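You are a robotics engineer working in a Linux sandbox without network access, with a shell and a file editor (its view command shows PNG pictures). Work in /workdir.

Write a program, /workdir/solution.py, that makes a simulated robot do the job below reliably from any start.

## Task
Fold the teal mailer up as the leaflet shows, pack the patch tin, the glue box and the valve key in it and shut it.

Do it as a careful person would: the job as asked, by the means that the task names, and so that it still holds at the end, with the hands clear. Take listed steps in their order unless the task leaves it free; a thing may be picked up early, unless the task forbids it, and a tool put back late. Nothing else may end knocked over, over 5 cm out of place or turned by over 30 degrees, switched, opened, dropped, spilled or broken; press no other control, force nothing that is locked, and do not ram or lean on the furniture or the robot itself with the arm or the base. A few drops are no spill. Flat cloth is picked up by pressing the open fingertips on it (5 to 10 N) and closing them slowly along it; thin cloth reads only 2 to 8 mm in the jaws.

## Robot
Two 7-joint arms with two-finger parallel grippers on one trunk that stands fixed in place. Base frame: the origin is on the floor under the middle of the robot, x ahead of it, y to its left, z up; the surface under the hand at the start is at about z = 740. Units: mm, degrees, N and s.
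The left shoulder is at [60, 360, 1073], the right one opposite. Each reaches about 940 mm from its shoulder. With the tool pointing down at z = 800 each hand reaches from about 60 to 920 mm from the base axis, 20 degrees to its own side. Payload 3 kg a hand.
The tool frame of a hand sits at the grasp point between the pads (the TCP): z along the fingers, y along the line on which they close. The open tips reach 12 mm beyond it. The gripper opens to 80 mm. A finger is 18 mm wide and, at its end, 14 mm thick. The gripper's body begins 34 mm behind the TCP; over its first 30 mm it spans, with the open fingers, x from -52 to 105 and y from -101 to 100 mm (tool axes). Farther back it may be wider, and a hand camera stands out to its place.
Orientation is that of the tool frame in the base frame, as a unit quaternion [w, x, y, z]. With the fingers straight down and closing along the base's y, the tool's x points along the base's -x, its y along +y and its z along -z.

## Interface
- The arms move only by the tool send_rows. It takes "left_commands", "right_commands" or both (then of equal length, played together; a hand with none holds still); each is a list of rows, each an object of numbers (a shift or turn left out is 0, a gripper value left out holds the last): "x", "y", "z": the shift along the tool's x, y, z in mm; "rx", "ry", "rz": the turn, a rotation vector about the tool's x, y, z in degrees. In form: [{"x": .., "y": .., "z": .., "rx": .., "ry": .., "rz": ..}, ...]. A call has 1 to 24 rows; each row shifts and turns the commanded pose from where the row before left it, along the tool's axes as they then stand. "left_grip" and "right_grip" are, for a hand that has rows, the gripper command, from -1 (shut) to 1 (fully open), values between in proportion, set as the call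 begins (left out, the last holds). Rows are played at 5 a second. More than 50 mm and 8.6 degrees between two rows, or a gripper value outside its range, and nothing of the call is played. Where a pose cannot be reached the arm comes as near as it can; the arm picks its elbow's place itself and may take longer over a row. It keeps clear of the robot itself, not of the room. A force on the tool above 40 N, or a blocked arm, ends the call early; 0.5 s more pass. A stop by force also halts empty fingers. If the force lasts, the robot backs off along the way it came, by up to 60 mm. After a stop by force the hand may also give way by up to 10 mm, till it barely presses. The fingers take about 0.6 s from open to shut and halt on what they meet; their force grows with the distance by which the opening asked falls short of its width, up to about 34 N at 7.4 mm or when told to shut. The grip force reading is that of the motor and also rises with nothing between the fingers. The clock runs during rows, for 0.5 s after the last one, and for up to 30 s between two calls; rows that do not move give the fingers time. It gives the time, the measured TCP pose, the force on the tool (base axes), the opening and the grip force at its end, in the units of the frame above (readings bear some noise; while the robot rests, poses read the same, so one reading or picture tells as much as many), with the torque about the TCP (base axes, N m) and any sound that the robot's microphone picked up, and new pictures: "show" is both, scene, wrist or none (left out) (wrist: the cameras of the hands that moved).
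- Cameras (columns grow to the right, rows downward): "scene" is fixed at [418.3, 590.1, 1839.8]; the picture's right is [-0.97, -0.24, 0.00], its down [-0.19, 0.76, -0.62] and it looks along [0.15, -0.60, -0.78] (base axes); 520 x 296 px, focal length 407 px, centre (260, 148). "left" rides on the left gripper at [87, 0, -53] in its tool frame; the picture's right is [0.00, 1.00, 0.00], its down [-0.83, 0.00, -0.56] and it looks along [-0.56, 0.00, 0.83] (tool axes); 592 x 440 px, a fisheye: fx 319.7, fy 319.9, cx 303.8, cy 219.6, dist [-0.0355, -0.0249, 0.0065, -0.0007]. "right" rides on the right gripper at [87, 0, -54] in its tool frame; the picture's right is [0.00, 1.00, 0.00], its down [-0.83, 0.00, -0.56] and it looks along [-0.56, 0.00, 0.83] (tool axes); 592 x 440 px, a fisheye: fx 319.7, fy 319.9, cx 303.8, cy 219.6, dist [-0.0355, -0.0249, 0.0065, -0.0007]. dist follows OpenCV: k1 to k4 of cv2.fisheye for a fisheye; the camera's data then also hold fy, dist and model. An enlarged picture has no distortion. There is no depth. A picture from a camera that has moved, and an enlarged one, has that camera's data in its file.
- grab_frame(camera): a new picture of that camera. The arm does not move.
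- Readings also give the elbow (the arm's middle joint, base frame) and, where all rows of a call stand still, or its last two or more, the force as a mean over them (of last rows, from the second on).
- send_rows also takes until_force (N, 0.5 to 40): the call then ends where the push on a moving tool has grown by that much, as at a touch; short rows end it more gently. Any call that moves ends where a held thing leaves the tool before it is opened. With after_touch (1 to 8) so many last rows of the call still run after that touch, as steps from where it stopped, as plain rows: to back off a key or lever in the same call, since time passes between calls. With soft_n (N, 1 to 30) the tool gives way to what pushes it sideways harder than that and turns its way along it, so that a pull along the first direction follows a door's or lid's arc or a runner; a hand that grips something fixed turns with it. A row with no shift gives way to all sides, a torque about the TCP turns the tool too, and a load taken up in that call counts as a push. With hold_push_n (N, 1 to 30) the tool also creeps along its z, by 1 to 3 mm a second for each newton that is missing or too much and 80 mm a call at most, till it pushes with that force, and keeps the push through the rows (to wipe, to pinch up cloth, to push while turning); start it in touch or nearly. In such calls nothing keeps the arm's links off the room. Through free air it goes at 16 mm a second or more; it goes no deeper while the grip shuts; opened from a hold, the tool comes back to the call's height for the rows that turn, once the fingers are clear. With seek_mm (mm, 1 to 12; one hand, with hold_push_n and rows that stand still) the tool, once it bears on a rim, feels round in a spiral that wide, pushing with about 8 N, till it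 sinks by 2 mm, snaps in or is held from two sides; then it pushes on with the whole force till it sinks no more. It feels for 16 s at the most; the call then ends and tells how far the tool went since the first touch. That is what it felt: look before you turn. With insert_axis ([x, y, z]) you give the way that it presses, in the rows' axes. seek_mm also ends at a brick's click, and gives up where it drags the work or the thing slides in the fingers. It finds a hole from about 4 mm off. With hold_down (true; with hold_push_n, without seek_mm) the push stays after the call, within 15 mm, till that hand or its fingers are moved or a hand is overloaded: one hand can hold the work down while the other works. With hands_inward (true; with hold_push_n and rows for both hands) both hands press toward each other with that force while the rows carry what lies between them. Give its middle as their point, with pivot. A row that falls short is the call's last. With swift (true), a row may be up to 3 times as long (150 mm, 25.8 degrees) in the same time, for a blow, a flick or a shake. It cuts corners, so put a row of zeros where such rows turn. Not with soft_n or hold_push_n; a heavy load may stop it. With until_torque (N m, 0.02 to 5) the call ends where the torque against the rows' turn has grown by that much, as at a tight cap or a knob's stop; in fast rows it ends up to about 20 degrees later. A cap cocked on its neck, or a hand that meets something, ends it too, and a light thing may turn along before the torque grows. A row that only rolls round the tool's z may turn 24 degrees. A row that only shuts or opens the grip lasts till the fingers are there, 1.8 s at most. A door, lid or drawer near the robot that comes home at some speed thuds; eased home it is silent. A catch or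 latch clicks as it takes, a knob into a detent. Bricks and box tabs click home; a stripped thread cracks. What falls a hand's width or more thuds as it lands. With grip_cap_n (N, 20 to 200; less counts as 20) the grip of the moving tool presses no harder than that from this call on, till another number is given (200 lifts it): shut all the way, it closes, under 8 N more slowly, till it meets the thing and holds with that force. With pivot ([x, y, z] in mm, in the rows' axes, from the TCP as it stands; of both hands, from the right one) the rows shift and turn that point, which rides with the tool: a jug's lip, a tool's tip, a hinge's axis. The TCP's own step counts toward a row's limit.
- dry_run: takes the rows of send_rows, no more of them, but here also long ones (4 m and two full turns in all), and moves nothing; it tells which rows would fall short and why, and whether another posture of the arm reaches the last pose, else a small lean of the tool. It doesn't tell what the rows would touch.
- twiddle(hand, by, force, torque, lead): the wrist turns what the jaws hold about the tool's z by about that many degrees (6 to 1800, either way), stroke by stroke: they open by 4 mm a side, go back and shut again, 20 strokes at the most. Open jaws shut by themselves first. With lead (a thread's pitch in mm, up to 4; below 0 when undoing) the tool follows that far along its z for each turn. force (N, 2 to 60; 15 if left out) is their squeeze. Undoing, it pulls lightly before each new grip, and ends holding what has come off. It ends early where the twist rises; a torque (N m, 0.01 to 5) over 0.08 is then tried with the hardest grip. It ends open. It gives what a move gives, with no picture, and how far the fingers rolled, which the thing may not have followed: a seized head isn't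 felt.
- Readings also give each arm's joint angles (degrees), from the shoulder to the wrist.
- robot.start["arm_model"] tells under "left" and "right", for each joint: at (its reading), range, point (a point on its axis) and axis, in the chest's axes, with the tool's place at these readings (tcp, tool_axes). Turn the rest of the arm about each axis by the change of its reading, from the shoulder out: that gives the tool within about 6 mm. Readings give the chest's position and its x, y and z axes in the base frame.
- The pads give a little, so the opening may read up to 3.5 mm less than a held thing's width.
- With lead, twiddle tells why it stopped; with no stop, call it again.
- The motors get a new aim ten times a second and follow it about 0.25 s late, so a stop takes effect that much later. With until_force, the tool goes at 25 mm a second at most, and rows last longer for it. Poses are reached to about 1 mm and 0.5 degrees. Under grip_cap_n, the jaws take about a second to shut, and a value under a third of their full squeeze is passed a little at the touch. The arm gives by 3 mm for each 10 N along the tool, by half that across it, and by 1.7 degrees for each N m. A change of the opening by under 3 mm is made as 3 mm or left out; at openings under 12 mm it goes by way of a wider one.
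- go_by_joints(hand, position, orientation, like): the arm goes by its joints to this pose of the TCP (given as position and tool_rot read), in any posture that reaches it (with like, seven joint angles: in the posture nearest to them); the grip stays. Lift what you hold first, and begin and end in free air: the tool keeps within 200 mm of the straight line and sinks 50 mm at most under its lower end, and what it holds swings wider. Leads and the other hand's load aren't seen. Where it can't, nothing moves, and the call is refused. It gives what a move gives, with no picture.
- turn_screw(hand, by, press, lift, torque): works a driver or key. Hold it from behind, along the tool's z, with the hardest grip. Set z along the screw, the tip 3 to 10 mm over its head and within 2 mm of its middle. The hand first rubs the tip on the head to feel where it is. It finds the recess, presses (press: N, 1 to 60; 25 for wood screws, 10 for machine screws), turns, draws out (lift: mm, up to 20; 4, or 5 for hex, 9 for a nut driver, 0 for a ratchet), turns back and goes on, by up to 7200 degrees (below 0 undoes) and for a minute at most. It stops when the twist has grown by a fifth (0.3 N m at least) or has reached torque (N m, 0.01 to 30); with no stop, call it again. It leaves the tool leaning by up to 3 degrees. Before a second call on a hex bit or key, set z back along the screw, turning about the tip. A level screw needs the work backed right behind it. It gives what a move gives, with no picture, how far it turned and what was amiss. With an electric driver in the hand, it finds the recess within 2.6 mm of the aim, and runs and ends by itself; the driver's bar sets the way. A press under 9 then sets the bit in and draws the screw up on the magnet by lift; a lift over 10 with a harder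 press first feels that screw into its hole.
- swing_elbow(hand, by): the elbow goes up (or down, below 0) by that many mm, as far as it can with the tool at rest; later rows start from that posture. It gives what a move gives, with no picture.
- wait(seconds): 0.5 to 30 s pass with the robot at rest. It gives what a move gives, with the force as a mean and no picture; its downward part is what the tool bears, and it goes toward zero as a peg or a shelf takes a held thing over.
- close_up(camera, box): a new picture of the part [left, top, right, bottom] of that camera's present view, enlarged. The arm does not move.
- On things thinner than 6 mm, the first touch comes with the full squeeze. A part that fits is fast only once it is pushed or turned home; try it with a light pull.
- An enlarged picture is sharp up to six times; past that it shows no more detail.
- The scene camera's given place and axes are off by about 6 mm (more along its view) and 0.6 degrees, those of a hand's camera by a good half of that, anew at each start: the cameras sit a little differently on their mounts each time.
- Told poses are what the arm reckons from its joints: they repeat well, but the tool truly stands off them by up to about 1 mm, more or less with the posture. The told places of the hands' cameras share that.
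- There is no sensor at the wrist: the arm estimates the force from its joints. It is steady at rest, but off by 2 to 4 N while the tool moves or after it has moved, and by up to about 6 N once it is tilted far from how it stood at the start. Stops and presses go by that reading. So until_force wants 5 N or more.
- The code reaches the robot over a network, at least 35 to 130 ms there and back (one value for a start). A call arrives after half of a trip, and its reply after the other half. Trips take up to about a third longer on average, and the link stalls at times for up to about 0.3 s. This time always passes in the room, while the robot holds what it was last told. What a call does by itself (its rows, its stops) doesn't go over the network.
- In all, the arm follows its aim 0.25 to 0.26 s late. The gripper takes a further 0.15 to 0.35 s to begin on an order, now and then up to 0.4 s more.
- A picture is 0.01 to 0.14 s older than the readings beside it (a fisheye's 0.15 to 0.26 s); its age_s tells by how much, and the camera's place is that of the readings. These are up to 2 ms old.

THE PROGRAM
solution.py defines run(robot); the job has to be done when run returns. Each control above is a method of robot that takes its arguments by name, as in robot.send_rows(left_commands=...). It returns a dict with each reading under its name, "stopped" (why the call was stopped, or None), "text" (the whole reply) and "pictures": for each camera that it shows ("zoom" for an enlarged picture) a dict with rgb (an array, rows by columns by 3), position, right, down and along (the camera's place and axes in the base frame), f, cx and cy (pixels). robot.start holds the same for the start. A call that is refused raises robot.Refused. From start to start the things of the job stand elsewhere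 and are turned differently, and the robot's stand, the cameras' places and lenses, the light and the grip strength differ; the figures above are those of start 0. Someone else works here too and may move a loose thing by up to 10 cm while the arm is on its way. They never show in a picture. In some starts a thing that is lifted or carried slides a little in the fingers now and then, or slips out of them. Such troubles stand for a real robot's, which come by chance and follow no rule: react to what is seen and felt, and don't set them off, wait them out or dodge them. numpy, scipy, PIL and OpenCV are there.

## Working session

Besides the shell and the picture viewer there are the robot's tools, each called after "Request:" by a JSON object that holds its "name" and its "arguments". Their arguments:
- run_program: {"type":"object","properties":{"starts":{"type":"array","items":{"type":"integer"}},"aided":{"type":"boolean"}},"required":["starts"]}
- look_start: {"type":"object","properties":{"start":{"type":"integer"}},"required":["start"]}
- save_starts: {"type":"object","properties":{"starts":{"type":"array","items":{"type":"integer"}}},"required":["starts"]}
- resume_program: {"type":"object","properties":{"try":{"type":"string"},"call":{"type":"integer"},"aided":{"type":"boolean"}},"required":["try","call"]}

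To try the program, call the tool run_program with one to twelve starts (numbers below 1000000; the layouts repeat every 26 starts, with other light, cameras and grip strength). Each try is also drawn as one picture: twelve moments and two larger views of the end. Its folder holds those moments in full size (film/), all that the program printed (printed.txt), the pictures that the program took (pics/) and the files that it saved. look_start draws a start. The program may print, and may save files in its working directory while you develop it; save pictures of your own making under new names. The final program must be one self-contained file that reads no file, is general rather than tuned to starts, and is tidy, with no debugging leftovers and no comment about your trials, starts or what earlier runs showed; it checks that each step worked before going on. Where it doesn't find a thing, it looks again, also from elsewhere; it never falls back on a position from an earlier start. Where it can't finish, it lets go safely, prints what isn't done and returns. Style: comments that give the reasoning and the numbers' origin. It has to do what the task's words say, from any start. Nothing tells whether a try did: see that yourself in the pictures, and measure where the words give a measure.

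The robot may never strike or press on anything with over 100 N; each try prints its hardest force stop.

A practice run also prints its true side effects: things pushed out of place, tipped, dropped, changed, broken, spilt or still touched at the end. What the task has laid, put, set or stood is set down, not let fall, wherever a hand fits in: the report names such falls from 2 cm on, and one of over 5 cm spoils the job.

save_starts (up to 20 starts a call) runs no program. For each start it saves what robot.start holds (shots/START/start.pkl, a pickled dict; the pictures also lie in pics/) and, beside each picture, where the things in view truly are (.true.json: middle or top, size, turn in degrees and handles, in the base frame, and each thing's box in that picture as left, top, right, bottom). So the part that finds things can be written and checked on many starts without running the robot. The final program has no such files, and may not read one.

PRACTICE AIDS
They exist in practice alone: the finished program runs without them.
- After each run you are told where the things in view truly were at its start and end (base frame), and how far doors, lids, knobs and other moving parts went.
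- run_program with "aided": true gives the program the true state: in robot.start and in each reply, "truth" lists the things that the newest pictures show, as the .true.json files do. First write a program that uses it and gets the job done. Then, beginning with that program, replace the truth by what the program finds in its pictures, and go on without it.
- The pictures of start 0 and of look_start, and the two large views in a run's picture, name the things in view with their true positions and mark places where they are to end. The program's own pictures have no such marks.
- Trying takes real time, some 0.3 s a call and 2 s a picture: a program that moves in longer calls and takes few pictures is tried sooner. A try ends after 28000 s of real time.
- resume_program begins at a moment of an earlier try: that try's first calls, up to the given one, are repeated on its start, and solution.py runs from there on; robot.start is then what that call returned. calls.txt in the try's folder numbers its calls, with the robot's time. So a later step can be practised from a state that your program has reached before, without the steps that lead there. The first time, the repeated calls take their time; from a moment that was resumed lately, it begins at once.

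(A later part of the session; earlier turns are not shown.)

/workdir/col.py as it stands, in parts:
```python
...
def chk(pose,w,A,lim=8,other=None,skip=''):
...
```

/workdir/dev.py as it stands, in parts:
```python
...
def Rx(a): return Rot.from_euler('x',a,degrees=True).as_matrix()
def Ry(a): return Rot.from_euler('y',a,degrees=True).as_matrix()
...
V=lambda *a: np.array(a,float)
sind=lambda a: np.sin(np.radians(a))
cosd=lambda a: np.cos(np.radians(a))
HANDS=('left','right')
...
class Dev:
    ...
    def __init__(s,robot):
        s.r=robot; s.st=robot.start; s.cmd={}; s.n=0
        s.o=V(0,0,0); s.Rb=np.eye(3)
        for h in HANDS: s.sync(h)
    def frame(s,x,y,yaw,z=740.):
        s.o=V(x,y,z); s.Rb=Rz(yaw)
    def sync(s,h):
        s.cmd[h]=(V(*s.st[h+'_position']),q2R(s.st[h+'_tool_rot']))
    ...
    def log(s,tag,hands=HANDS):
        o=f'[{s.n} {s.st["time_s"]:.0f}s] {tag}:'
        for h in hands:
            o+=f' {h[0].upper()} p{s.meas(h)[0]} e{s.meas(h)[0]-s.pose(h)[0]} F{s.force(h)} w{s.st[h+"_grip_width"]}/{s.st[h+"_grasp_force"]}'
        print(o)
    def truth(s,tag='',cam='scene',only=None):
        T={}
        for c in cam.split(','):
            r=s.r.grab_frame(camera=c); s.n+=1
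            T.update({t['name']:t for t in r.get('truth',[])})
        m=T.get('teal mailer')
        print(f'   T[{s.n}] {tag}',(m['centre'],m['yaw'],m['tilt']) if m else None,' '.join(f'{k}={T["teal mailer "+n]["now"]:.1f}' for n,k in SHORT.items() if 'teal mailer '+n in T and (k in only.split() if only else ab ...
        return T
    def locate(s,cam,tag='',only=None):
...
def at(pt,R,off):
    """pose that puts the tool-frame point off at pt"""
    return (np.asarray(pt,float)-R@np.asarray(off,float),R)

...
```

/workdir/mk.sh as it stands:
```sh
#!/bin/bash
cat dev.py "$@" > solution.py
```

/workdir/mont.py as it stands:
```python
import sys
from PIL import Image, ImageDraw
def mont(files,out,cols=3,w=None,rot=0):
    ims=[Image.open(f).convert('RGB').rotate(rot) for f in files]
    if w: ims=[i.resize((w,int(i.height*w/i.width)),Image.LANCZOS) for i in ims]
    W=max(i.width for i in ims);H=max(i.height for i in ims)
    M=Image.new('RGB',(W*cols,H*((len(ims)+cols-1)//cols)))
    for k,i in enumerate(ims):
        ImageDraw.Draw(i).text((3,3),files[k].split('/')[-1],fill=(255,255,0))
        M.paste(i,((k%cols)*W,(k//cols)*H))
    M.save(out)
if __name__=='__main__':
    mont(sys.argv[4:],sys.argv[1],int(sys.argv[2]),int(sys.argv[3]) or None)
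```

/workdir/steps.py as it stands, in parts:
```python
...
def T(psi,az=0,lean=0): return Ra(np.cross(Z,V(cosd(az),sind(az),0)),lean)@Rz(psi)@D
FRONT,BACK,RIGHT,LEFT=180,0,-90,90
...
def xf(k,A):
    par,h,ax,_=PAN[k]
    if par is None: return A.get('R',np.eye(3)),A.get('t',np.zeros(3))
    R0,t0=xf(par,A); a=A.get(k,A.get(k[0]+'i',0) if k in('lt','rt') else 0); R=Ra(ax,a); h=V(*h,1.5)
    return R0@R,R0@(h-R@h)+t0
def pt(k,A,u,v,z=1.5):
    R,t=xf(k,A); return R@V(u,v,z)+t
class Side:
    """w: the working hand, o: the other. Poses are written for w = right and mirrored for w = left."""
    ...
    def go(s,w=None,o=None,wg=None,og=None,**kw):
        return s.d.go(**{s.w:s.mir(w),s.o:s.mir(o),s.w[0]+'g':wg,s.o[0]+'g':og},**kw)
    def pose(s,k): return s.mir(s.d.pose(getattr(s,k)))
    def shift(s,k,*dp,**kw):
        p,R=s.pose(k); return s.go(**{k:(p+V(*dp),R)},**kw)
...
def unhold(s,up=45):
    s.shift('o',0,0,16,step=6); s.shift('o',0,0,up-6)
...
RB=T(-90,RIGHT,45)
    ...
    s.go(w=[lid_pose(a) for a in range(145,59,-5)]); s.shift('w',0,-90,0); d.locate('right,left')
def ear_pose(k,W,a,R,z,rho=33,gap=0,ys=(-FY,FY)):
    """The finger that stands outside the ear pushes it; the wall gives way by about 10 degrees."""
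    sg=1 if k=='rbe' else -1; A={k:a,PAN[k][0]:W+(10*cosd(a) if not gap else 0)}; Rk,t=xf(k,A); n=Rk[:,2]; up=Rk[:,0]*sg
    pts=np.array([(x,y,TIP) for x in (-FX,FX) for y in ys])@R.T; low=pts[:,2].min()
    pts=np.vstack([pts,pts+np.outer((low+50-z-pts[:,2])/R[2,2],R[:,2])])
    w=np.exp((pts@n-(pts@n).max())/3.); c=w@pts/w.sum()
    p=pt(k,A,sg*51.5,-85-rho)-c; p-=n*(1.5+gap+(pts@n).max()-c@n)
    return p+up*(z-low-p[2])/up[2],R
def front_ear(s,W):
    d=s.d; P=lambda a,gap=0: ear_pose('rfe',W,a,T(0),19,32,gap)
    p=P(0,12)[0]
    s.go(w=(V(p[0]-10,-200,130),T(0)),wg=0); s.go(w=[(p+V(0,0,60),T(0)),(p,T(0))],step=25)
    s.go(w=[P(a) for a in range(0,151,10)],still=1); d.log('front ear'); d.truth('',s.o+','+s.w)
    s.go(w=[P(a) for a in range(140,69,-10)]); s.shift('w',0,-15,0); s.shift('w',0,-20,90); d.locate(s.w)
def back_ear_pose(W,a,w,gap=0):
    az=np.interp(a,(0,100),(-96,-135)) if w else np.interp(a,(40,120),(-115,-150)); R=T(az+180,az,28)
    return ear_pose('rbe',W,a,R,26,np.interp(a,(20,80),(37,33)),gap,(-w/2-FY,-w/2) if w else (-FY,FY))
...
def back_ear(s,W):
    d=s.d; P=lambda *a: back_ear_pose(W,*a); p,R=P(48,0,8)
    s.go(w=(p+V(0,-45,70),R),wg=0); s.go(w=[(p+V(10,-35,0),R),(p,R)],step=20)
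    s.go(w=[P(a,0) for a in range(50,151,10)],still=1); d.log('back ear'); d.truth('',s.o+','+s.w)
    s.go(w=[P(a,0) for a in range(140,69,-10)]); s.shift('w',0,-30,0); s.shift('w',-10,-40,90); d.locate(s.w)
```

Request:
{"name": "resume_program", "arguments": {"try": "029_start15", "call": 34, "aided": true}}

```text
start 15: the program ran to its end; ended at 161 s after 73 calls; force stops 0; side effects: rk box left inner is still touched; picture: runs/033_start15/film.png
truly, at the start (base frame, mm): teal mailer middle [571.0, 50.0, 742.0], turned -90.0 degrees; patch tin middle [810.0, 338.0, 748.0], turned 35.0 degrees; teal mailer inside top [575.0, 50.0, 743.0], turned -90.0 degrees; glue box middle [575.0, -290.0, 748.0], turned 49.0 degrees; valve key middle [660.0, -222.0, 748.0], turned -101.0 degrees; teal mailer left inner wall middle [573.0, 232.0, 742.0], turned to -0.0 degrees (shut 90.0, open 0.0); teal mailer left wall top middle [573.0, 200.0, 742.0], turned to -0.0 degrees (shut 90.0, open 0.0); teal mailer left outer wall middle [572.0, 168.0, 742.0], turned to 0.0 degrees (shut 90.0, open 0.0); teal mailer left back ear middle [651.0, 157.0, 741.0], turned to 0.0 degrees (shut 90.0, open 0.0); teal mailer right inner wall middle [570.0, -131.0, 742.0], turned to -0.0 degrees (shut 90.0, open 0.0); teal mailer left front ear middle [493.0, 159.0, 742.0], turned to 0.0 degrees (shut 90.0, open 0.0); teal mailer right wall top middle [570.0, -99.0, 742.0], turned to -0.0 degrees (shut 90.0, open 0.0); teal mailer left lid wing middle [732.0, 147.0, 741.0], turned to 0.0 degrees (shut 90.0, open 0.0); teal mailer right outer wall middle [570.0, -67.0, 742.0], turned to 0.0 degrees (shut 90.0, open 0.0); teal mailer right front ear middle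 [491.0, -56.0, 742.0], turned to 0.0 degrees (shut 90.0, open 0.0); teal mailer right back ear middle [649.0, -58.0, 741.0], turned to -0.0 degrees (shut 90.0, open 0.0)
truly, at the end (base frame, mm): teal mailer middle [552.0, 14.0, 742.0], turned -81.0 degrees; patch tin middle [810.0, 338.0, 748.0], turned 35.0 degrees; teal mailer inside top [556.0, 14.0, 743.0], turned -81.0 degrees; glue box middle [575.0, -290.0, 748.0], turned 49.0 degrees; valve key middle [660.0, -222.0, 748.0], turned -101.0 degrees; teal mailer left inner wall middle [523.0, 193.0, 741.0], turned to 0.2 degrees (shut 90.0, open 0.0); teal mailer left wall top middle [528.0, 162.0, 741.0], turned to -0.2 degrees (shut 90.0, open 0.0); teal mailer left outer wall middle [533.0, 130.0, 742.0], turned to -0.0 degrees (shut 90.0, open 0.0); teal mailer left front ear middle [475.0, 110.0, 768.0], turned to -4.9 degrees (shut 90.0, open 0.0); teal mailer left back ear middle [600.0, 130.0, 765.0], turned to -1.4 degrees (shut 90.0, open 0.0); teal mailer right lid wing middle [659.0, -68.0, 841.0], turned to -0.7 degrees (shut 90.0, open 0.0); teal mailer right inner wall middle [582.0, -165.0, 743.0], turned to 1.1 degrees (shut 90.0, open 0.0); teal mailer right wall top middle [576.0, -134.0, 742.0], turned to 1.0 degrees (shut 90.0, open 0.0); teal mailer right back ear middle [612.0, -68.0, 776.0], turned to 76.6 degrees (shut 90.0, open 0.0); teal mailer right outer wall middle [571.0, -102.0, 742.0], turned to 0.1 degrees (shut 90.0, open 0.0); teal mailer left lid wing middle [627.0, 125.0, 841.0], turned to 0.0 degrees (shut 90.0, open 0.0)
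truly, parts that move: teal mailer left inner wall turns from 90 (shut) to 0 (open) degrees: -0 at the start, -0 to 0.3 on the way, 0.2 at the end; teal mailer left wall top turns from 90 (shut) to 0 (open) degrees: -0 at the start, -0.2 to 0.8 on the way, -0.2 at the end; teal mailer left outer wall turns from 90 (shut) to 0 (open) degrees: 0 at the start, -0.5 to 5.4 on the way, -0 at the end; teal mailer left back ear turns from 90 (shut) to 0 (open) degrees: 0 at the start, -7.2 to 0 on the way, -1.4 at the end; teal mailer right inner wall turns from 90 (shut) to 0 (open) degrees: -0 at the start, -0 to 1.2 on the way, 1.1 at the end; teal mailer left front ear turns from 90 (shut) to 0 (open) degrees: 0 at the start, -17.4 to 0 on the way, -4.9 at the end; teal mailer right wall top turns from 90 (shut) to 0 (open) degrees: -0 at the start, -0 to 1.2 on the way, 1 at the end; teal mailer left lid wing turns from 90 (shut) to 0 (open) degrees: 0 at the start, 0 to 0 on the way, 0 at the end
.1
   T[6]  ([521.0, 0.0, 741.0], -89.0, 0) F=1.2 B=13.5 lo=0.6 ro=0.6
[9 60s] F 128: L p[16.5 21.3 16.1] e[ 2.1 -0.9  8.4] F[-1.8 -2.2 22. ] w79.9/0.0 R p[-41.8 -31.4  41.5] e[-0.8  0.6  1. ] F[-2.6 -0.9  1.1] w0.0/29.9
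   T[10]  ([523.0, -1.0, 741.0], -89.0, 0) F=124.0 B=13.5 lo=0.6 ro=0.6
[11 62s] F 152: L p[16.6 21.3 16.1] e[ 2.2 -0.9  8.4] F[-1.4 -2.4 21.9] w79.9/0.0 R p[-31.3 -31.3  32. ] e[-2.   0.7  4.5] F[-6.4 -3.1 10.5] w0.0/29.1
   T[12]  ([523.0, -1.0, 741.0], -89.0, 0) F=143.1 B=13.5 lfe=-17.4 rfe=-17.4
   T[19]  ([524.0, 0.0, 754.0], -89.0, 14) F=74.3 B=13.3 lfe=-4.9 rfe=-4.9
@ 19
[25 82s] hold: L p[-7.2 -0.5 15. ] e[ 0.8 -0.5  6.8] F[-4.7  2.4 16.7] w79.6/0.1
[30 93s] B 80: L p[-6.3 -0.8 14.9] e[ 1.7 -0.8  6.7] F[-3.2  0.2 14.9] w79.9/0.1 R p[ 99.4 -74.1 174.8] e[-0.3 -0.8 -1. ] F[ 0.7 -2.6 -2.7] w0.0/29.4
   T[31]  ([524.0, -1.0, 741.0], -88.0, 0) F=74.3 B=72.5 lfe=-4.9 rfe=-4.9 lid=10.1 tuck=1.0
   T[35]  ([523.0, 0.0, 742.0], -88.0, 0) F=74.3 B=31.1 lfe=-4.9 rfe=-4.9 lid=0.8 tuck=1.1
[39 106s] hold: L p[  0.9 187.3  16.9] e[0.9 0.4 8.7] F[-7.2  0.1 25.1] w70.0/0.0
[41 112s] B 150: L p[  0.9 187.1  16.9] e[0.9 0.2 8.7] F[-6.   0.3 24.5] w70.0/0.1 R p[-93.6 -72.3 110. ] e[ 0.1 -1.5  0. ] F[ 1.4 -4.6  0.8] w0.0/29.5
   T[42]  ([521.0, 0.0, 752.0], -89.0, 6) F=74.2 lfe=-4.9 rfe=-4.9 lbe=-7.2 lo=5.4 lt=0.7 lid=18.0 rw=0.6 tuck=1.2
   T[46]  ([522.0, 0.0, 742.0], -89.0, 0) F=74.1 lfe=-4.9 lbe=-1.4 rbe=-1.3 lid=5.7 rw=0.6 tuck=1.2
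@ 46
[49 130s] back ear 1: L p[  0.6 186.7  16.9] e[1.2 0.  8.7] F[-5.6  0.1 24.7] w70.0/0.1 R p[  0.1 -72.7  40.7] e[-0.7 -0.1 -0.2] F[-0.4 -1.5 -1. ] w50.0/0.2
   T[51]  ([522.0, -1.0, 742.0], -89.0, 0) F=74.1 B=78.2 rfe=-4.9 lbe=-1.4 rbe=101.3
   T[55]  ([522.0, -1.0, 742.0], -89.0, 0) lfe=-4.9 rfe=-4.9 lbe=-1.4 rbe=51.3
@ 55
[58 144s] front ear: L p[  3.5 192.2  16.8] e[3.9 5.  8.6] F[-1.7  6.  23.9] w70.0/0.1 R p[-29.  -71.2  31.2] e[0.3 1.  0. ] F[ 1.1 -1.6  0.7] w0.0/25.9
   T[60]  ([552.0, 14.0, 742.0], -81.0, 0) F=86.4 lfe=-4.9 rfe=9.3 lbe=-1.4 rbe=51.2 rt=1.2 ri=1.2
   T[64]  ([553.0, 14.0, 742.0], -81.0, 0) lfe=-4.9 rfe=9.3 lbe=-1.4 rbe=51.2 rt=1.1 ri=1.2
@ 64
[67 156s] back ear: L p[ -1.7 179.6  16.6] e[4.8 3.7 8.4] F[-0.1  4.2 23.7] w70.0/0.0 R p[ 36.3 -66.7  41.2] e[-0.4 -0.2  0.3] F[-1.1 -3.1  1. ] w0.0/26.6
   T[69]  ([552.0, 14.0, 742.0], -81.0, 0) B=60.8 lfe=-4.9 rfe=21.6 lbe=-1.4 rbe=148.2 rt=1.0 rw=-0.7
   T[73]  ([552.0, 14.0, 742.0], -81.0, 0) lfe=-4.9 lbe=-1.4 rbe=76.6 rt=1.0 ri=1.1 rw=-0.7
@ 73
```

```bash
cd /workdir && python - <<'E'
s=open('dev.py').read()
s=s.replace("""        for h in HANDS: s.sync(h)
    def frame""","""        for h in HANDS: s.sync(h)
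    def pressed(s,h,dz):
        p,R=s.cmd[h]; s.cmd[h]=(p-V(0,0,dz),R)
    def frame""")
open('dev.py','w').write(s)
E
cat > e8.py <<'E'
def main(robot):
    d=Dev(robot); d.locate('left,right'); s=Side(d,'right'); d.pressed('left',8.7); W=74
    P=lambda a,gap=0: ear_pose('rfe',W,a,T(0),17,36,gap)
    p=P(0,12)[0]
    s.go(w=(V(p[0]-10,-200,130),T(0)),wg=0); s.go(w=[(p+V(0,0,60),T(0)),(p,T(0))],step=25); d.log('in',['right']); d.truth('','left')
    for a in range(0,151,15):
        s.go(w=P(a),step=8); d.log('ear %d'%a,['right']); d.truth('','left')
        if a in (30,60): robot.grab_frame(camera='right'); robot.grab_frame(camera='scene')
E
./mk.sh steps.py e8.py
```

```text
(no output)
```

Request:
{"name": "resume_program", "arguments": {"try": "033_start15", "call": 89, "aided": true}}

```text
start 15: the program ran to its end; ended at 154 s after 31 calls; force stops 0; side effects: rk box left inner is still touched; rk box front is still touched; picture: runs/034_start15/film.png
truly, at the start (base frame, mm): teal mailer middle [571.0, 50.0, 742.0], turned -90.0 degrees; patch tin middle [810.0, 338.0, 748.0], turned 35.0 degrees; teal mailer inside top [575.0, 50.0, 743.0], turned -90.0 degrees; glue box middle [575.0, -290.0, 748.0], turned 49.0 degrees; valve key middle [660.0, -222.0, 748.0], turned -101.0 degrees; teal mailer left inner wall middle [573.0, 232.0, 742.0], turned to -0.0 degrees (shut 90.0, open 0.0); teal mailer left wall top middle [573.0, 200.0, 742.0], turned to -0.0 degrees (shut 90.0, open 0.0); teal mailer left outer wall middle [572.0, 168.0, 742.0], turned to 0.0 degrees (shut 90.0, open 0.0); teal mailer left back ear middle [651.0, 157.0, 741.0], turned to 0.0 degrees (shut 90.0, open 0.0); teal mailer right inner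 wall middle [570.0, -131.0, 742.0], turned to -0.0 degrees (shut 90.0, open 0.0); teal mailer left front ear middle [493.0, 159.0, 742.0], turned to 0.0 degrees (shut 90.0, open 0.0); teal mailer right wall top middle [570.0, -99.0, 742.0], turned to -0.0 degrees (shut 90.0, open 0.0); teal mailer left lid wing middle [732.0, 147.0, 741.0], turned to 0.0 degrees (shut 90.0, open 0.0); teal mailer right outer wall middle [570.0, -67.0, 742.0], turned to 0.0 degrees (shut 90.0, open 0.0); teal mailer right front ear middle [491.0, -56.0, 742.0], turned to 0.0 degrees (shut 90.0, open 0.0); teal mailer right back ear middle [649.0, -58.0, 741.0], turned to -0.0 degrees (shut 90.0, open 0.0)
truly, at the end (base frame, mm): teal mailer middle [554.0, 19.0, 742.0], turned -80.0 degrees; patch tin middle [810.0, 338.0, 748.0], turned 35.0 degrees; teal mailer inside top [558.0, 20.0, 743.0], turned -80.0 degrees; glue box middle [575.0, -290.0, 748.0], turned 49.0 degrees; valve key middle [660.0, -222.0, 748.0], turned -101.0 degrees; teal mailer left inner wall middle [523.0, 198.0, 741.0], turned to 0.1 degrees (shut 90.0, open 0.0); teal mailer left wall top middle [528.0, 167.0, 741.0], turned to -0.1 degrees (shut 90.0, open 0.0); teal mailer right front ear middle [523.0, -95.0, 769.0], turned to 12.2 degrees (shut 90.0, open 0.0); teal mailer left outer wall middle [534.0, 135.0, 741.0], turned to -0.0 degrees (shut 90.0, open 0.0); teal mailer front wall middle [500.0, 10.0, 770.0], turned to 84.3 degrees (shut 90.0, open 0.0); teal mailer right outer wall middle [574.0, -97.0, 742.0], turned to 0.0 degrees (shut 90.0, open 0.0); teal mailer left front ear middle [480.0, 115.0, 769.0], turned to -4.9 degrees (shut 90.0, open 0.0); teal mailer left back ear middle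 [596.0, 136.0, 767.0], turned to -1.4 degrees (shut 90.0, open 0.0); teal mailer right wall top middle [580.0, -128.0, 742.0], turned to 1.2 degrees (shut 90.0, open 0.0); teal mailer right back ear middle [615.0, -71.0, 773.0], turned to 51.2 degrees (shut 90.0, open 0.0); teal mailer right inner wall middle [585.0, -159.0, 743.0], turned to 1.2 degrees (shut 90.0, open 0.0)
truly, parts that move: teal mailer left inner wall turns from 90 (shut) to 0 (open) degrees: -0 at the start, -0 to 0.3 on the way, 0.1 at the end; teal mailer left wall top turns from 90 (shut) to 0 (open) degrees: -0 at the start, -0.3 to 0.8 on the way, -0.1 at the end; teal mailer left outer wall turns from 90 (shut) to 0 (open) degrees: 0 at the start, 0 to 5.4 on the way, -0 at the end; teal mailer left back ear turns from 90 (shut) to 0 (open) degrees: 0 at the start, -7.2 to 0 on the way, -1.4 at the end; teal mailer right inner wall turns from 90 (shut) to 0 (open) degrees: -0 at the start, -0 to 1.9 on the way, 1.2 at the end; teal mailer left front ear turns from 90 (shut) to 0 (open) degrees: 0 at the start, -17.4 to 0 on the way, -4.9 at the end; teal mailer right wall top turns from 90 (shut) to 0 (open) degrees: -0 at the start, -0 to 3 on the way, 1.2 at the end; teal mailer left lid wing turns from 90 (shut) to 0 (open) degrees: 0 at the start, 0 to 0 on the way, 0 at the end
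   T[2]  ([522.0, -1.0, 742.0], -89.0, 0) lfe=-4.9 rfe=-4.9 lbe=-1.4 rbe=51.3
[4 140s] in: R p[ -88.1 -121.6   27.6] e[ 0.2 -0.6 -1.6] F[-0.5 -1.   0.2] w0.0/26.8
   T[5]  ([522.0, -1.0, 742.0], -89.0, 0) F=74.1 lfe=-4.9 rfe=-4.9 lbe=-1.4 rbe=51.3
[6 142s] ear 0: R p[ -66.3 -121.6   27.8] e[ 0.6 -0.6 -1.4] F[-0.7 -1.3  0. ] w0.0/26.0
   T[7]  ([523.0, -1.0, 742.0], -89.0, 0) F=86.8 lfe=-4.9 lbe=-1.4 rbe=51.3
[8 143s] ear 15: R p[ -58.1 -132.9   28.6] e[ 0.2 -0.6 -0.6] F[-0.8  0.3  0.4] w0.0/26.3
   T[9]  ([523.0, -1.0, 742.0], -89.0, 0) F=92.7 lfe=-4.9 rfe=3.6 lbe=-1.4 rbe=51.3
[10 144s] ear 30: R p[ -49.1 -132.3   28.1] e[ 0.5 -1.1 -1.1] F[-0.8 -2.3  0.4] w0.0/26.3
   T[11]  ([524.0, 0.0, 742.0], -88.0, 0) F=97.0 lfe=-4.9 rfe=13.7 lbe=-1.4 rbe=51.3
[12 145s] ear 45: R p[ -42.6 -127.8   28.6] e[-0.1 -1.6 -0.6] F[-0.8 -5.2  1.1] w0.0/26.1
   T[13]  ([525.0, 0.0, 742.0], -88.0, 1) F=100.4 lfe=-4.9 rfe=24.2 lbe=-1.4 rbe=51.3 lo=0.6 ro=-2.3 rt=1.0 ri=0.7
[14 146s] ear 60: R p[ -36.  -122.5   28.9] e[ 0.8 -3.1 -0.3] F[-3.2 -9.3  3.6] w0.0/26.7
   T[15]  ([529.0, 1.0, 743.0], -87.0, 1) F=102.7 lfe=-4.9 rfe=28.3 lbe=-1.4 rbe=51.3 lo=1.2 ro=-4.8 rt=2.7 ri=0.9
[16 148s] ear 75: R p[ -30.5 -115.6   28.6] e[ 0.4 -4.4 -0.6] F[ -3.1 -11.3   2.1] w0.0/26.5
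   T[17]  ([534.0, 4.0, 744.0], -86.0, 2) F=103.9 lfe=-4.9 rfe=31.0 lbe=-1.4 rbe=51.2 lo=1.7 ro=-6.5 rt=3.0 ri=1.7
[18 149s] ear 90: R p[ -22.8 -103.4   28.3] e[ 0.5 -2.9 -0.9] F[-4.1 -8.4  2. ] w0.0/25.6
   T[19]  ([544.0, 8.0, 744.0], -83.0, 1) F=102.4 lfe=-4.9 rfe=30.2 lbe=-1.4 rbe=51.2 lo=1.3 ro=-5.2 rt=2.2 ri=1.7
[20 150s] ear 105: R p[ -14.4 -100.6   28.5] e[ 2.5 -7.9 -0.7] F[ -1.3 -21.2   5.9] w0.0/26.5
   T[21]  ([549.0, 11.0, 744.0], -82.0, 1) F=103.3 lfe=-4.9 rfe=30.1 lbe=-1.4 rbe=51.2 lo=1.5 ro=-5.7 rt=2.3 ri=1.9
[22 151s] ear 120: R p[-12.8 -93.2  28.8] e[ 3.7 -9.9 -0.4] F[ -1.5 -25.5   6.1] w0.0/26.4
   T[23]  ([551.0, 18.0, 744.0], -81.0, 2) F=102.6 lfe=-4.9 rfe=29.3 lbe=-1.4 rbe=51.2 lo=1.6 ro=-5.1 rt=1.3 ri=1.3
[24 152s] ear 135: R p[-20.1 -75.2  28.2] e[ 0.9 -0.1 -1. ] F[-0.8 -0.5  0. ] w0.0/26.4
   T[25]  ([554.0, 19.0, 742.0], -80.0, 0) F=91.6 lfe=-4.9 rfe=12.2 lbe=-1.4 rbe=51.2 rt=1.2 ri=1.2
[26 153s] ear 150: R p[-28.2 -69.1  28.6] e[ 0.4 -0.6 -0.6] F[ 0.7 -1.9 -0.1] w0.0/26.0
   T[27]  ([554.0, 19.0, 742.0], -80.0, 0) F=84.3 lfe=-4.9 rfe=12.2 lbe=-1.4 rbe=51.2 rt=1.2 ri=1.2
```

```bash
cd /workdir && python - <<'E'
s=open('steps.py').read()
s=s.replace("""def ear_pose(k,W,a,R,z,rho=33,gap=0,ys=(-FY,FY)):""","""def ear_pose(k,W,a,R,z,rho=33,gap=0,ys=(-FY,FY),give=10):""").replace("W+(10*cosd(a) if not gap else 0)","W+(give*cosd(a) if not gap else 0)")
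s=s.replace("""P=lambda a,gap=0: ear_pose('rfe',W,a,T(0),19,32,gap)
    p=P(0,12)[0]
    s.go(w=(V(p[0]-10,-200,130),T(0)),wg=0); s.go(w=[(p+V(0,0,60),T(0)),(p,T(0))],step=25)
    s.go(w=[P(a) for a in range(0,151,10)],still=1)""","""P=lambda a,gap=0: ear_pose('rfe',W,a,RFE,22,28,gap,give=0)
    p=P(0,12)[0]
    s.go(w=(V(p[0]-10,-200,130),RFE),wg=0); s.go(w=[(p+V(0,0,60),RFE),(p,RFE)],step=25)
    s.go(w=[P(a) for a in range(0,161,10)],still=1)""").replace("def front_ear","RFE=T(0,RIGHT,12)\ndef front_ear")
s+='''def about(pose,c,R): return (c+R@(pose[0]-c),R@pose[1])
def pinch_pose(F,roll=0,up=0):
    R=T(-90,LEFT,30); P=at(V(-51.5,56,37+up),R,(0,0,TIP))
    return about(about(P,V(-51.5,0,1.5),Ry(F-90)),V(0,88,0),Rx(-roll))
def pinch(s,F):
    d=s.d; P=pinch_pose(F)
    s.go(o=(P[0]+V(-10,20,70),P[1]),og=40); s.go(o=[pinch_pose(F,0,35),P],step=15); s.go(og=0,still=3,grip_cap_n=200); d.log('pinch',[s.o])
    s.go(o=pinch_pose(88,0,-1),turn=4,still=1); d.log('upright',[s.o]); d.truth('',s.w)
def unpinch(s):
    s.go(og=40,still=2); s.go(o=pinch_pose(84,0,45),step=20); s.shift('o',0,40,50)
def flap_pose(a,gap=0,u=-33):
    e=V(0,-cosd(a),sind(a)); n=V(0,-sind(a),-cosd(a)); h=V(u,-88,1.5)
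    if a>45: return at(h+101.5*e+(1.5+gap)*n,RB,(FX,0,TIP))
    return at(h+119.5*e+(1.5+gap)*n,RB,(FX,0,TIP-18))
def flap_up(s):
    d=s.d; s.go(o=pinch_pose(88,7),turn=3,still=1); d.truth('rolled',s.w)
    p=at(V(-33,-195,16),RB,(FX,0,TIP))[0]
    s.go(w=(p+V(0,-50,110),RB),wg=0); s.go(w=(p+V(0,-40,0),RB)); s.go(w=(p,RB),step=15); d.truth('under',s.w)
    s.go(w=flap_pose(20),o=pinch_pose(88,0,-1),step=6,still=1); d.log('flap 20'); d.truth('',s.w)
    s.go(w=[flap_pose(a) for a in range(25,91,5)],still=1); d.log('flap 90'); d.truth('',s.w+','+s.o)
    s.go(w=[flap_pose(a) for a in range(85,34,-5)]); s.shift('w',0,-60,0); s.shift('w',0,0,80); d.locate(s.w)
RW=T(0,RIGHT,8); WW=46
def roll_pose(a,th,gap=0,rho=36):
    A=dict(ro=a,ri=th/2); Rk,t=xf('ri',A); n=Rk[:,2]
    if a<82: return at(pt('ri',A,-5,-207.5)-n*(1.5+gap),RW,(0,WW/2+FY,TIP-18.5))
    pts=np.array([(0,y,TIP) for y in (WW/2,WW/2+FY)])@RW.T
    w=np.exp((pts@n-(pts@n).max())/3.); c=w@pts/w.sum()
    return pt('ri',A,-5,-153-rho)-c-n*(1.5+gap+(pts@n).max()-c@n),RW
def roll_wall(s):
    d=s.d; p,R=roll_pose(45,0,12)
    s.go(w=(p+V(0,-30,70),R),wg=WW); s.go(w=[(p+V(0,-30,0),R),(p,R)],step=20)
    s.go(w=[roll_pose(a,0) for a in range(45,91,5)],still=1); d.log('outer 90'); d.truth('',s.o)
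    for t0 in (0,50,100):
        s.go(w=[roll_pose(91,t) for t in range(t0+10,t0+51,10)],still=1); d.log('roll %d'%(t0+50)); d.truth('',s.o)
    s.go(w=[at(V(-5,-84.5,22),T(0),(0,0,TIP))],wg=24,step=3,still=1); d.log('down'); d.truth('',s.o)
    s.go(wg=0,still=4); d.log('click'); d.truth('',s.o+','+s.w)
    s.go(wg=40,still=2); s.shift('w',0,0,90); d.locate(s.w)
'''
open('steps.py','w').write(s)
E
cat > t4.py <<'E'
from col import *
A=dict(F=74,B=72,lid=6)
print(chk(pinch_pose(74),40,A))
H=(pinch_pose(88),3); A['F']=88; print(chk(*H,A))
for a in (0,40,80,120,160): print('fe',a,chk(ear_pose('rfe',88,a,RFE,22,28,give=0),0,dict(A,rfe=a,rbe=45),other=H))
A.update(rfe=85,rbe=77)
for a in (100,150): print('be',a,chk(back_ear_pose(72,a,0),0,dict(A,rbe=a),other=H))
for a in (20,45,60,90): print('flap',a,chk(flap_pose(a),0,dict(A,ro=a),other=H))
for a,t in ((45,0),(70,0),(90,0),(91,40),(91,80),(91,100),(91,130),(91,150)): print('roll',a,t,roll_pose(a,t)[0],chk(roll_pose(a,t),WW,dict(A,ro=a,ri=t/2),other=H))
print(chk(at(V(-5,-84.5,22),T(0),(0,0,TIP)),10,dict(A,ro=90,ri=90),other=H))
E
python t4.py
cat > e8.py <<'E'
def main(robot):
    d=Dev(robot); d.locate('left,right'); s=Side(d,'right'); d.pressed('left',8.7)
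    unhold(s,100); pinch(s,74); print('@',d.n); front_ear(s,88); print('@',d.n); back_ear(s,73); print('@',d.n); flap_up(s); print('@',d.n); roll_wall(s); print('@',d.n)
E
./mk.sh steps.py e8.py
```

```text
cam/lfe:7.4
f+/F:0.0 f-/F:-0.0 f+/lfe:4.3 f-/lfe:4.3 cam/lfe:7.4
fe 0 f+/rfe:-0.9 f-/rfe:-0.7 f+/F:6.9
fe 40 f+/rfe:-0.5
fe 80 f+/rfe:-0.2
fe 120 f+/rfe:0.3
fe 160 f+/rfe:0.2 f-/rfe:4.7
be 100 f+/rbe:0.3 body/F:2.0 body/rfe:6.7
be 150 f-/rbe:-2.6 f+/rbe:-2.5 cam/rfe:-0.7 f-/B:4.4 cam/F:5.2 body/rw:7.3
flap 20 f+/ri:-0.8 f-/ri:-0.8
flap 45 f+/ri:-0.7 f-/ri:-0.7
flap 60 f-/ri:0.0 f+/ri:0.2
flap 90 f-/ri:0.0 f+/ri:0.3
roll 45 0 [  -5.  -209.3   73.6] f+/ri:-5.1
roll 70 0 [  -5.  -166.   101.9] f+/ri:-4.7
roll 90 0 [  -5.  -127.8  109.5] f+/ri:-1.4
roll 91 40 [  -5.  -100.   101.5] f+/ri:0.3
roll 91 80 [ -5.  -78.8  79.9] f+/ri:0.0
roll 91 100 [ -5.  -72.7  67.8] f+/ri:0.4 f-/ro:5.2 f-/rt:6.2 f-/rfe:6.4
roll 91 130 [ -5.  -77.1  48.9] f+/ri:0.2 f-/rfe:7.6
roll 91 150 [ -5.  -85.9  39.4] f+/ri:0.2
f-/rfe:-1.1 f+/ri:-0.0 f-/ro:-0.0 f+/rt:1.0 f-/rt:1.0 f-/rbe:5.3 f+/ro:7.0 f-/ri:7.0 body/ri:7.2 body/ro:7.2 body/rt:7.2 f+/rfe:7.4
```

Request:
{"name": "resume_program", "arguments": {"try": "033_start15", "call": 89, "aided": true}}

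```text
start 15: the program ran to its end; ended at 210 s after 60 calls; force stops 0; side effects: rk box front is still touched; picture: runs/035_start15/film.png
truly, at the start (base frame, mm): teal mailer middle [571.0, 50.0, 742.0], turned -90.0 degrees; patch tin middle [810.0, 338.0, 748.0], turned 35.0 degrees; teal mailer inside top [575.0, 50.0, 743.0], turned -90.0 degrees; glue box middle [575.0, -290.0, 748.0], turned 49.0 degrees; valve key middle [660.0, -222.0, 748.0], turned -101.0 degrees; teal mailer left inner wall middle [573.0, 232.0, 742.0], turned to -0.0 degrees (shut 90.0, open 0.0); teal mailer left wall top middle [573.0, 200.0, 742.0], turned to -0.0 degrees (shut 90.0, open 0.0); teal mailer left outer wall middle [572.0, 168.0, 742.0], turned to 0.0 degrees (shut 90.0, open 0.0); teal mailer left back ear middle [651.0, 157.0, 741.0], turned to 0.0 degrees (shut 90.0, open 0.0); teal mailer right inner wall middle [570.0, -131.0, 742.0], turned to -0.0 degrees (shut 90.0, open 0.0); teal mailer left front ear middle [493.0, 159.0, 742.0], turned to 0.0 degrees (shut 90.0, open 0.0); teal mailer right wall top middle [570.0, -99.0, 742.0], turned to -0.0 degrees (shut 90.0, open 0.0); teal mailer left lid wing middle [732.0, 147.0, 741.0], turned to 0.0 degrees (shut 90.0, open 0.0); teal mailer right outer wall middle [570.0, -67.0, 742.0], turned to 0.0 degrees (shut 90.0, open 0.0); teal mailer right front ear middle [491.0, -56.0, 742.0], turned to 0.0 degrees (shut 90.0, open 0.0); teal mailer right back ear middle [649.0, -58.0, 741.0], turned to -0.0 degrees (shut 90.0, open 0.0)
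truly, at the end (base frame, mm): teal mailer middle [525.0, 2.0, 742.0], turned -87.0 degrees; patch tin middle [810.0, 338.0, 748.0], turned 35.0 degrees; teal mailer inside top [529.0, 3.0, 743.0], turned -87.0 degrees; glue box middle [510.0, -324.0, 748.0], turned 47.0 degrees; valve key middle [660.0, -222.0, 748.0], turned -101.0 degrees; teal mailer left front ear middle [466.0, 107.0, 769.0], turned to -4.4 degrees (shut 90.0, open 0.0); teal mailer right inner wall middle [530.0, -99.0, 807.0], turned to 66.2 degrees (shut 90.0, open 0.0); teal mailer front wall middle [473.0, 0.0, 770.0], turned to 88.1 degrees (shut 90.0, open 0.0); teal mailer right wall top middle [531.0, -123.0, 790.0], turned to 33.8 degrees (shut 90.0, open 0.0); teal mailer left outer wall middle [520.0, 120.0, 742.0], turned to 0.6 degrees (shut 90.0, open 0.0); teal mailer right lid wing middle [617.0, -92.0, 842.0], turned to 0.4 degrees (shut 90.0, open 0.0); teal mailer right front ear middle [499.0, -86.0, 770.0], turned to 84.6 degrees (shut 90.0, open 0.0); teal mailer right back ear middle [574.0, -86.0, 776.0], turned to 76.7 degrees (shut 90.0, open 0.0); teal mailer right outer wall middle [530.0, -104.0, 764.0], turned to 50.2 degrees (shut 90.0, open 0.0); teal mailer left wall top middle [519.0, 152.0, 742.0], turned to 1.2 degrees (shut 90.0, open 0.0); teal mailer lid middle [613.0, 6.0, 842.0], turned to 15.7 degrees (shut 90.0, open 0.0)
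truly, parts that move: teal mailer left inner wall turns from 90 (shut) to 0 (open) degrees: -0 at the start, -0 to 0.3 on the way, 0.3 at the end; teal mailer left wall top turns from 90 (shut) to 0 (open) degrees: -0 at the start, -0.1 to 2 on the way, 1.2 at the end; teal mailer left outer wall turns from 90 (shut) to 0 (open) degrees: 0 at the start, 0 to 4.2 on the way, 0.6 at the end; teal mailer left back ear turns from 90 (shut) to 0 (open) degrees: 0 at the start, -2.4 to 0 on the way, -1.5 at the end; teal mailer right inner wall turns from 90 (shut) to 0 (open) degrees: -0 at the start, -0 to 123.4 on the way, 66.2 at the end; teal mailer left front ear turns from 90 (shut) to 0 (open) degrees: 0 at the start, -4.9 to 0 on the way, -4.4 at the end; teal mailer right wall top turns from 90 (shut) to 0 (open) degrees: -0 at the start, -0 to 66.6 on the way, 33.8 at the end; teal mailer left lid wing turns from 90 (shut) to 0 (open) degrees: 0 at the start, 0 to 0 on the way, 0 at the end
fe=-4.4 rfe=82.1 lbe=-2.2 lo=3.8 lt=2.0
[34 181s] flap 20: L p[-51.3  62.9  47.2] e[1.7 0.8 0.7] F[-1.2  0.8  1.6] w3.1/38.5 R p[ -32.3 -204.1   29.8] e[ 0.7 -1.2 -0.8] F[-0.6 -1.7  0.2] w0.0/29.6
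   T[35]  ([525.0, 2.0, 742.0], -88.0, 0) F=88.1 B=61.5 lfe=-4.4 rfe=82.1 lbe=-1.5 lo=0.8 lt=1.3 ro=12.0 rt=7.4 ri=6.6
[36 184s] flap 90: L p[-51.5  62.7  47.1] e[1.6 0.6 0.6] F[ 0.8 -2.7  1.1] w3.1/38.1 R p[ -31.9 -106.2  104.7] e[ 1.1 -1.8 -0.7] F[-1.6 -1.8 -1.3] w0.0/29.6
   T[38]  ([525.0, 3.0, 742.0], -87.0, 0) F=88.0 B=61.6 lfe=-4.4 rfe=88.7 lbe=-1.5 rbe=85.8 lo=0.8 lt=1.3 ro=83.3 rt=6.7 ri=5.9
   T[42]  ([525.0, 2.0, 742.0], -88.0, 0) F=88.0 B=62.0 lfe=-4.4 rfe=82.2 lbe=-1.5 lo=0.7 lt=1.3 rt=1.3 ri=1.4
@ 42
[45 197s] outer 90: L p[-52.9  61.2  47.1] e[1.3 0.4 0.6] F[-2.6  2.5  6.9] w3.1/38.2 R p[  -4.2 -128.7  108.8] e[ 0.8 -0.9 -0.7] F[-0.7 -1.7  0.7] w45.6/0.0
   T[46]  ([526.0, 3.0, 742.0], -87.0, 0) F=88.0 lfe=-4.4 rfe=88.9 lbe=-1.5 rbe=87.0 lo=0.7 lt=1.3 ro=85.5 rt=5.7 ri=5.0
[47 199s] roll 50: L p[-53.   61.6  47.1] e[1.2 0.8 0.6] F[-1.3 -0.8  2.9] w3.1/37.5 R p[ -3.9 -96.2  96.9] e[ 1.1 -1.8 -0.3] F[ 0.2 -4.2 -0.1] w45.6/0.1
   T[48]  ([526.0, 3.0, 742.0], -87.0, 0) F=88.0 lfe=-4.4 rfe=90.1 lbe=-1.5 rbe=91.0 lo=0.7 lt=1.3 ro=90.5 rt=34.4 ri=13.0
[49 201s] roll 100: L p[-52.9  61.2  47.2] e[1.3 0.4 0.7] F[ 1.3 -3.1 -0.5] w3.1/37.4 R p[ -4.  -73.   67.9] e[ 1.  -0.2  0.1] F[-1.2 -1.3  1.7] w45.6/0.1
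   T[50]  ([526.0, 3.0, 742.0], -87.0, 0) F=87.9 B=62.4 lfe=-4.4 rfe=90.0 rbe=95.6 lo=0.7 lt=1.3 ro=90.4 rt=66.6 ri=31.1
[51 203s] roll 150: L p[-52.7  60.7  46.9] e[ 1.5 -0.1  0.4] F[-0.9 -3.6  1.4] w3.1/37.2 R p[ -4.3 -86.5  39.9] e[ 0.7 -0.5  0.5] F[-1.4  2.7  1.9] w45.9/1.6
   T[52]  ([525.0, 2.0, 741.0], -88.0, 0) F=87.9 B=62.4 lfe=-4.4 rfe=89.2 rbe=88.3 lo=0.7 lt=1.3 ro=87.8 rt=62.7 ri=85.4
[53 204s] down: L p[-53.3  59.2  47. ] e[ 0.9 -1.7  0.5] F[-0.  -5.3 11.6] w3.1/38.0 R p[ -4.6 -82.5  35.8] e[0.4 2.  1.6] F[0.7 5.6 6.6] w24.8/3.0
   T[54]  ([524.0, 0.0, 741.0], -88.0, 0) F=88.0 B=62.5 lfe=-4.4 rfe=89.3 rbe=88.6 lo=0.6 lt=1.3 ro=88.6 rt=58.1 ri=101.8
[55 207s] click: L p[-52.9  61.2  47. ] e[1.3 0.4 0.5] F[-0.4 -4.6  3.5] w3.1/37.6 R p[ -3.5 -85.2  34.9] e[ 1.5 -0.7  0.7] F[-0.4  0.4  4.4] w9.2/38.0
   T[57]  ([525.0, 2.0, 741.0], -88.0, 0) F=88.1 B=62.8 lfe=-4.4 rfe=89.7 rbe=89.9 lo=0.6 lt=1.2 ro=90.4 rt=54.7 ri=123.4
   T[60]  ([525.0, 2.0, 742.0], -87.0, 0) F=88.1 lfe=-4.4 rfe=84.6 rbe=76.7 lo=0.6 lt=1.2 ro=50.3 rt=33.8 ri=66.2 lid=15.7
@ 60
```

```bash
cd /workdir && head -16 runs/035_start15/printed.txt | cut -c1-260; ls runs/035_start15/pics | grep png | tr '\n' ' '; cd runs/035_start15/pics; f=$(ls *png | tail -8); python ../../../mont.py ../../../pics/m.png 4 480 $f
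```

```text
   T[2]  ([522.0, -1.0, 742.0], -89.0, 0) lfe=-4.9 rfe=-4.9 lbe=-1.4 rbe=51.3
[7 143s] pinch: L p[-63.   62.1  45.7] e[ 1.2 -0.  -0.1] F[-2.8 -2.1  3.6] w3.1/37.9
[8 144s] upright: L p[-51.9  62.1  47.3] e[1.2 0.  0.8] F[-0.5 -3.9  3.2] w3.1/37.6
   T[9]  ([524.0, 1.0, 742.0], -88.0, 0) F=87.9 B=71.1 lfe=-4.9 rfe=-4.9 lbe=-1.4 rbe=51.2
@ 9
[12 154s] front ear: L p[-52.2  62.1  46.9] e[0.9 0.  0.4] F[ 0.2 -2.3  3.5] w3.1/38.2 R p[-30.5 -73.5  36.5] e[ 1.3 -0.3 -0.3] F[ 1.8 -1.7  0.2] w0.0/29.3
   T[14]  ([523.0, 0.0, 742.0], -89.0, 0) F=88.0 B=68.5 lfe=-4.9 rfe=157.4 lbe=-1.4 rbe=51.2
   T[18]  ([524.0, 1.0, 742.0], -88.0, 0) F=87.9 B=68.0 lfe=-4.9 rfe=82.2 lbe=-1.4
@ 18
[21 166s] back ear: L p[-52.7  61.7  47. ] e[1.5 0.2 0.5] F[ 0.6 -2.6  2.7] w3.1/37.8 R p[ 37.  -67.6  40.2] e[ 0.3 -1.1 -0.7] F[-1.2 -1.4 -0.6] w0.0/29.6
   T[23]  ([524.0, 1.0, 742.0], -88.0, 0) F=87.6 B=61.7 lfe=-4.9 rfe=82.1 rbe=148.0 lid=15.8
   T[27]  ([523.0, 0.0, 742.0], -88.0, 0) F=87.9 B=61.3 lfe=-4.9 lbe=-1.4 rbe=76.7
@ 27
   T[29] rolled ([525.0, 3.0, 753.0], -87.0, 6) F=87.9 B=61.4 lfe=-4.9 lbe=-2.4 rbe=76.7 lo=4.2 lt=1.9
   T[33] under ([525.0, 4.0, 752.0], -87.0, 6) F=87.7 B=61.4 lfe=-4.4 rfe=82.1 lbe=-2.2 lo=3.8 lt=2.0
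[34 181s] flap 20: L p[-51.3  62.9  47.2] e[1.7 0.8 0.7] F[-1.2  0.8  1.6] w3.1/38.5 R p[ -32.3 -204.1   29.8] e[ 0.7 -1.2 -0.8] F[-0.6 -1.7  0.2] w0.0/29.6
114_right.png 115_left.png 116_right.png 124_right.png 129_left.png 130_right.png 134_right.png 139_left.png 140_right.png 144_right.png 147_right.png 151_right.png 153_right.png 156_right.png 157_left.png 161_right.png 166_left.png 168_left.png 170_left.png 172_left.png 174_left.png 177_left.png 178_right.png 181_right.png 
```

View /workdir/pics/m.png

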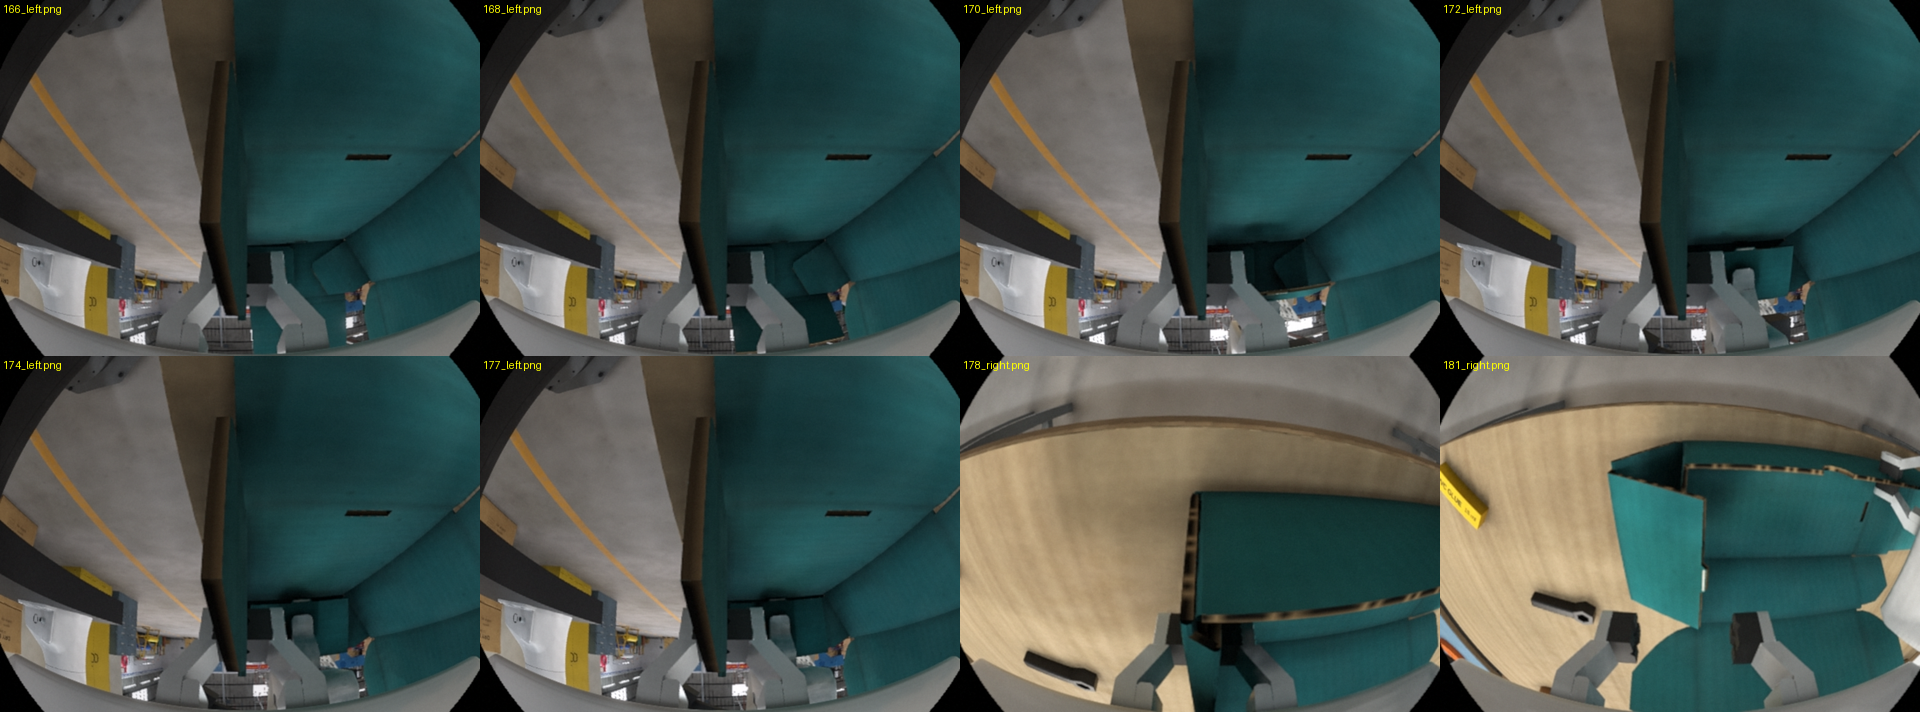

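```bash
cd /workdir && python - <<'E'
s=open('steps.py').read()
i=s.index("    s.go(w=[at(V(-5,-84.5,22)")
s=s[:i]+'''    P=lambda z: at(V(-5,-85,z),T(0),(0,0,TIP))
    s.go(w=P(24),wg=24,step=3,still=1); s.go(wg=12,still=3); d.log('down'); d.truth('',s.o)
    for z in (18,14,11,8):
        s.go(w=P(z),step=2,still=1); d.log('palm %d'%z); d.truth('',s.o)
    s.go(wg=0,still=4); d.log('click'); d.truth('',s.o+','+s.w)
    s.go(wg=40,still=2); s.shift('w',0,0,90); d.locate(s.w)
'''
s=s.replace("""    for t0 in (0,50,100):
        s.go(w=[roll_pose(91,t) for t in range(t0+10,t0+51,10)],still=1); d.log('roll %d'%(t0+50)); d.truth('',s.o)
""","""    s.go(w=[roll_pose(91,t) for t in range(10,151,10)],still=1); d.log('rolled'); d.truth('',s.o)
""")
open('steps.py','w').write(s)
E
cat > e8.py <<'E'
def main(robot):
    d=Dev(robot); d.locate('left,right'); s=Side(d,'right'); W=73
    P=lambda *a: back_ear_pose(W,*a); p,R=P(48,0,8); tr=lambda t: d.truth(t,'scene,left','B lid tuck rw rbe')
    tr('0'); s.go(w=(p+V(0,-45,70),R),wg=0); tr('above'); s.go(w=(p+V(10,-35,0),R),step=20); tr('side'); s.go(w=(p,R),step=20); tr('in')
    for a0 in (50,80,110,140):
        s.go(w=[P(a,0) for a in range(a0,min(151,a0+21),10)],still=1); tr(a0)
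    s.go(w=[P(a,0) for a in range(140,69,-10)]); s.shift('w',0,-30,0); s.shift('w',-10,-40,90); d.locate(s.w)
    flap_up(s); print('@',d.n); roll_wall(s); print('@',d.n)
E
./mk.sh steps.py e8.py
```

```text
(no output)
```

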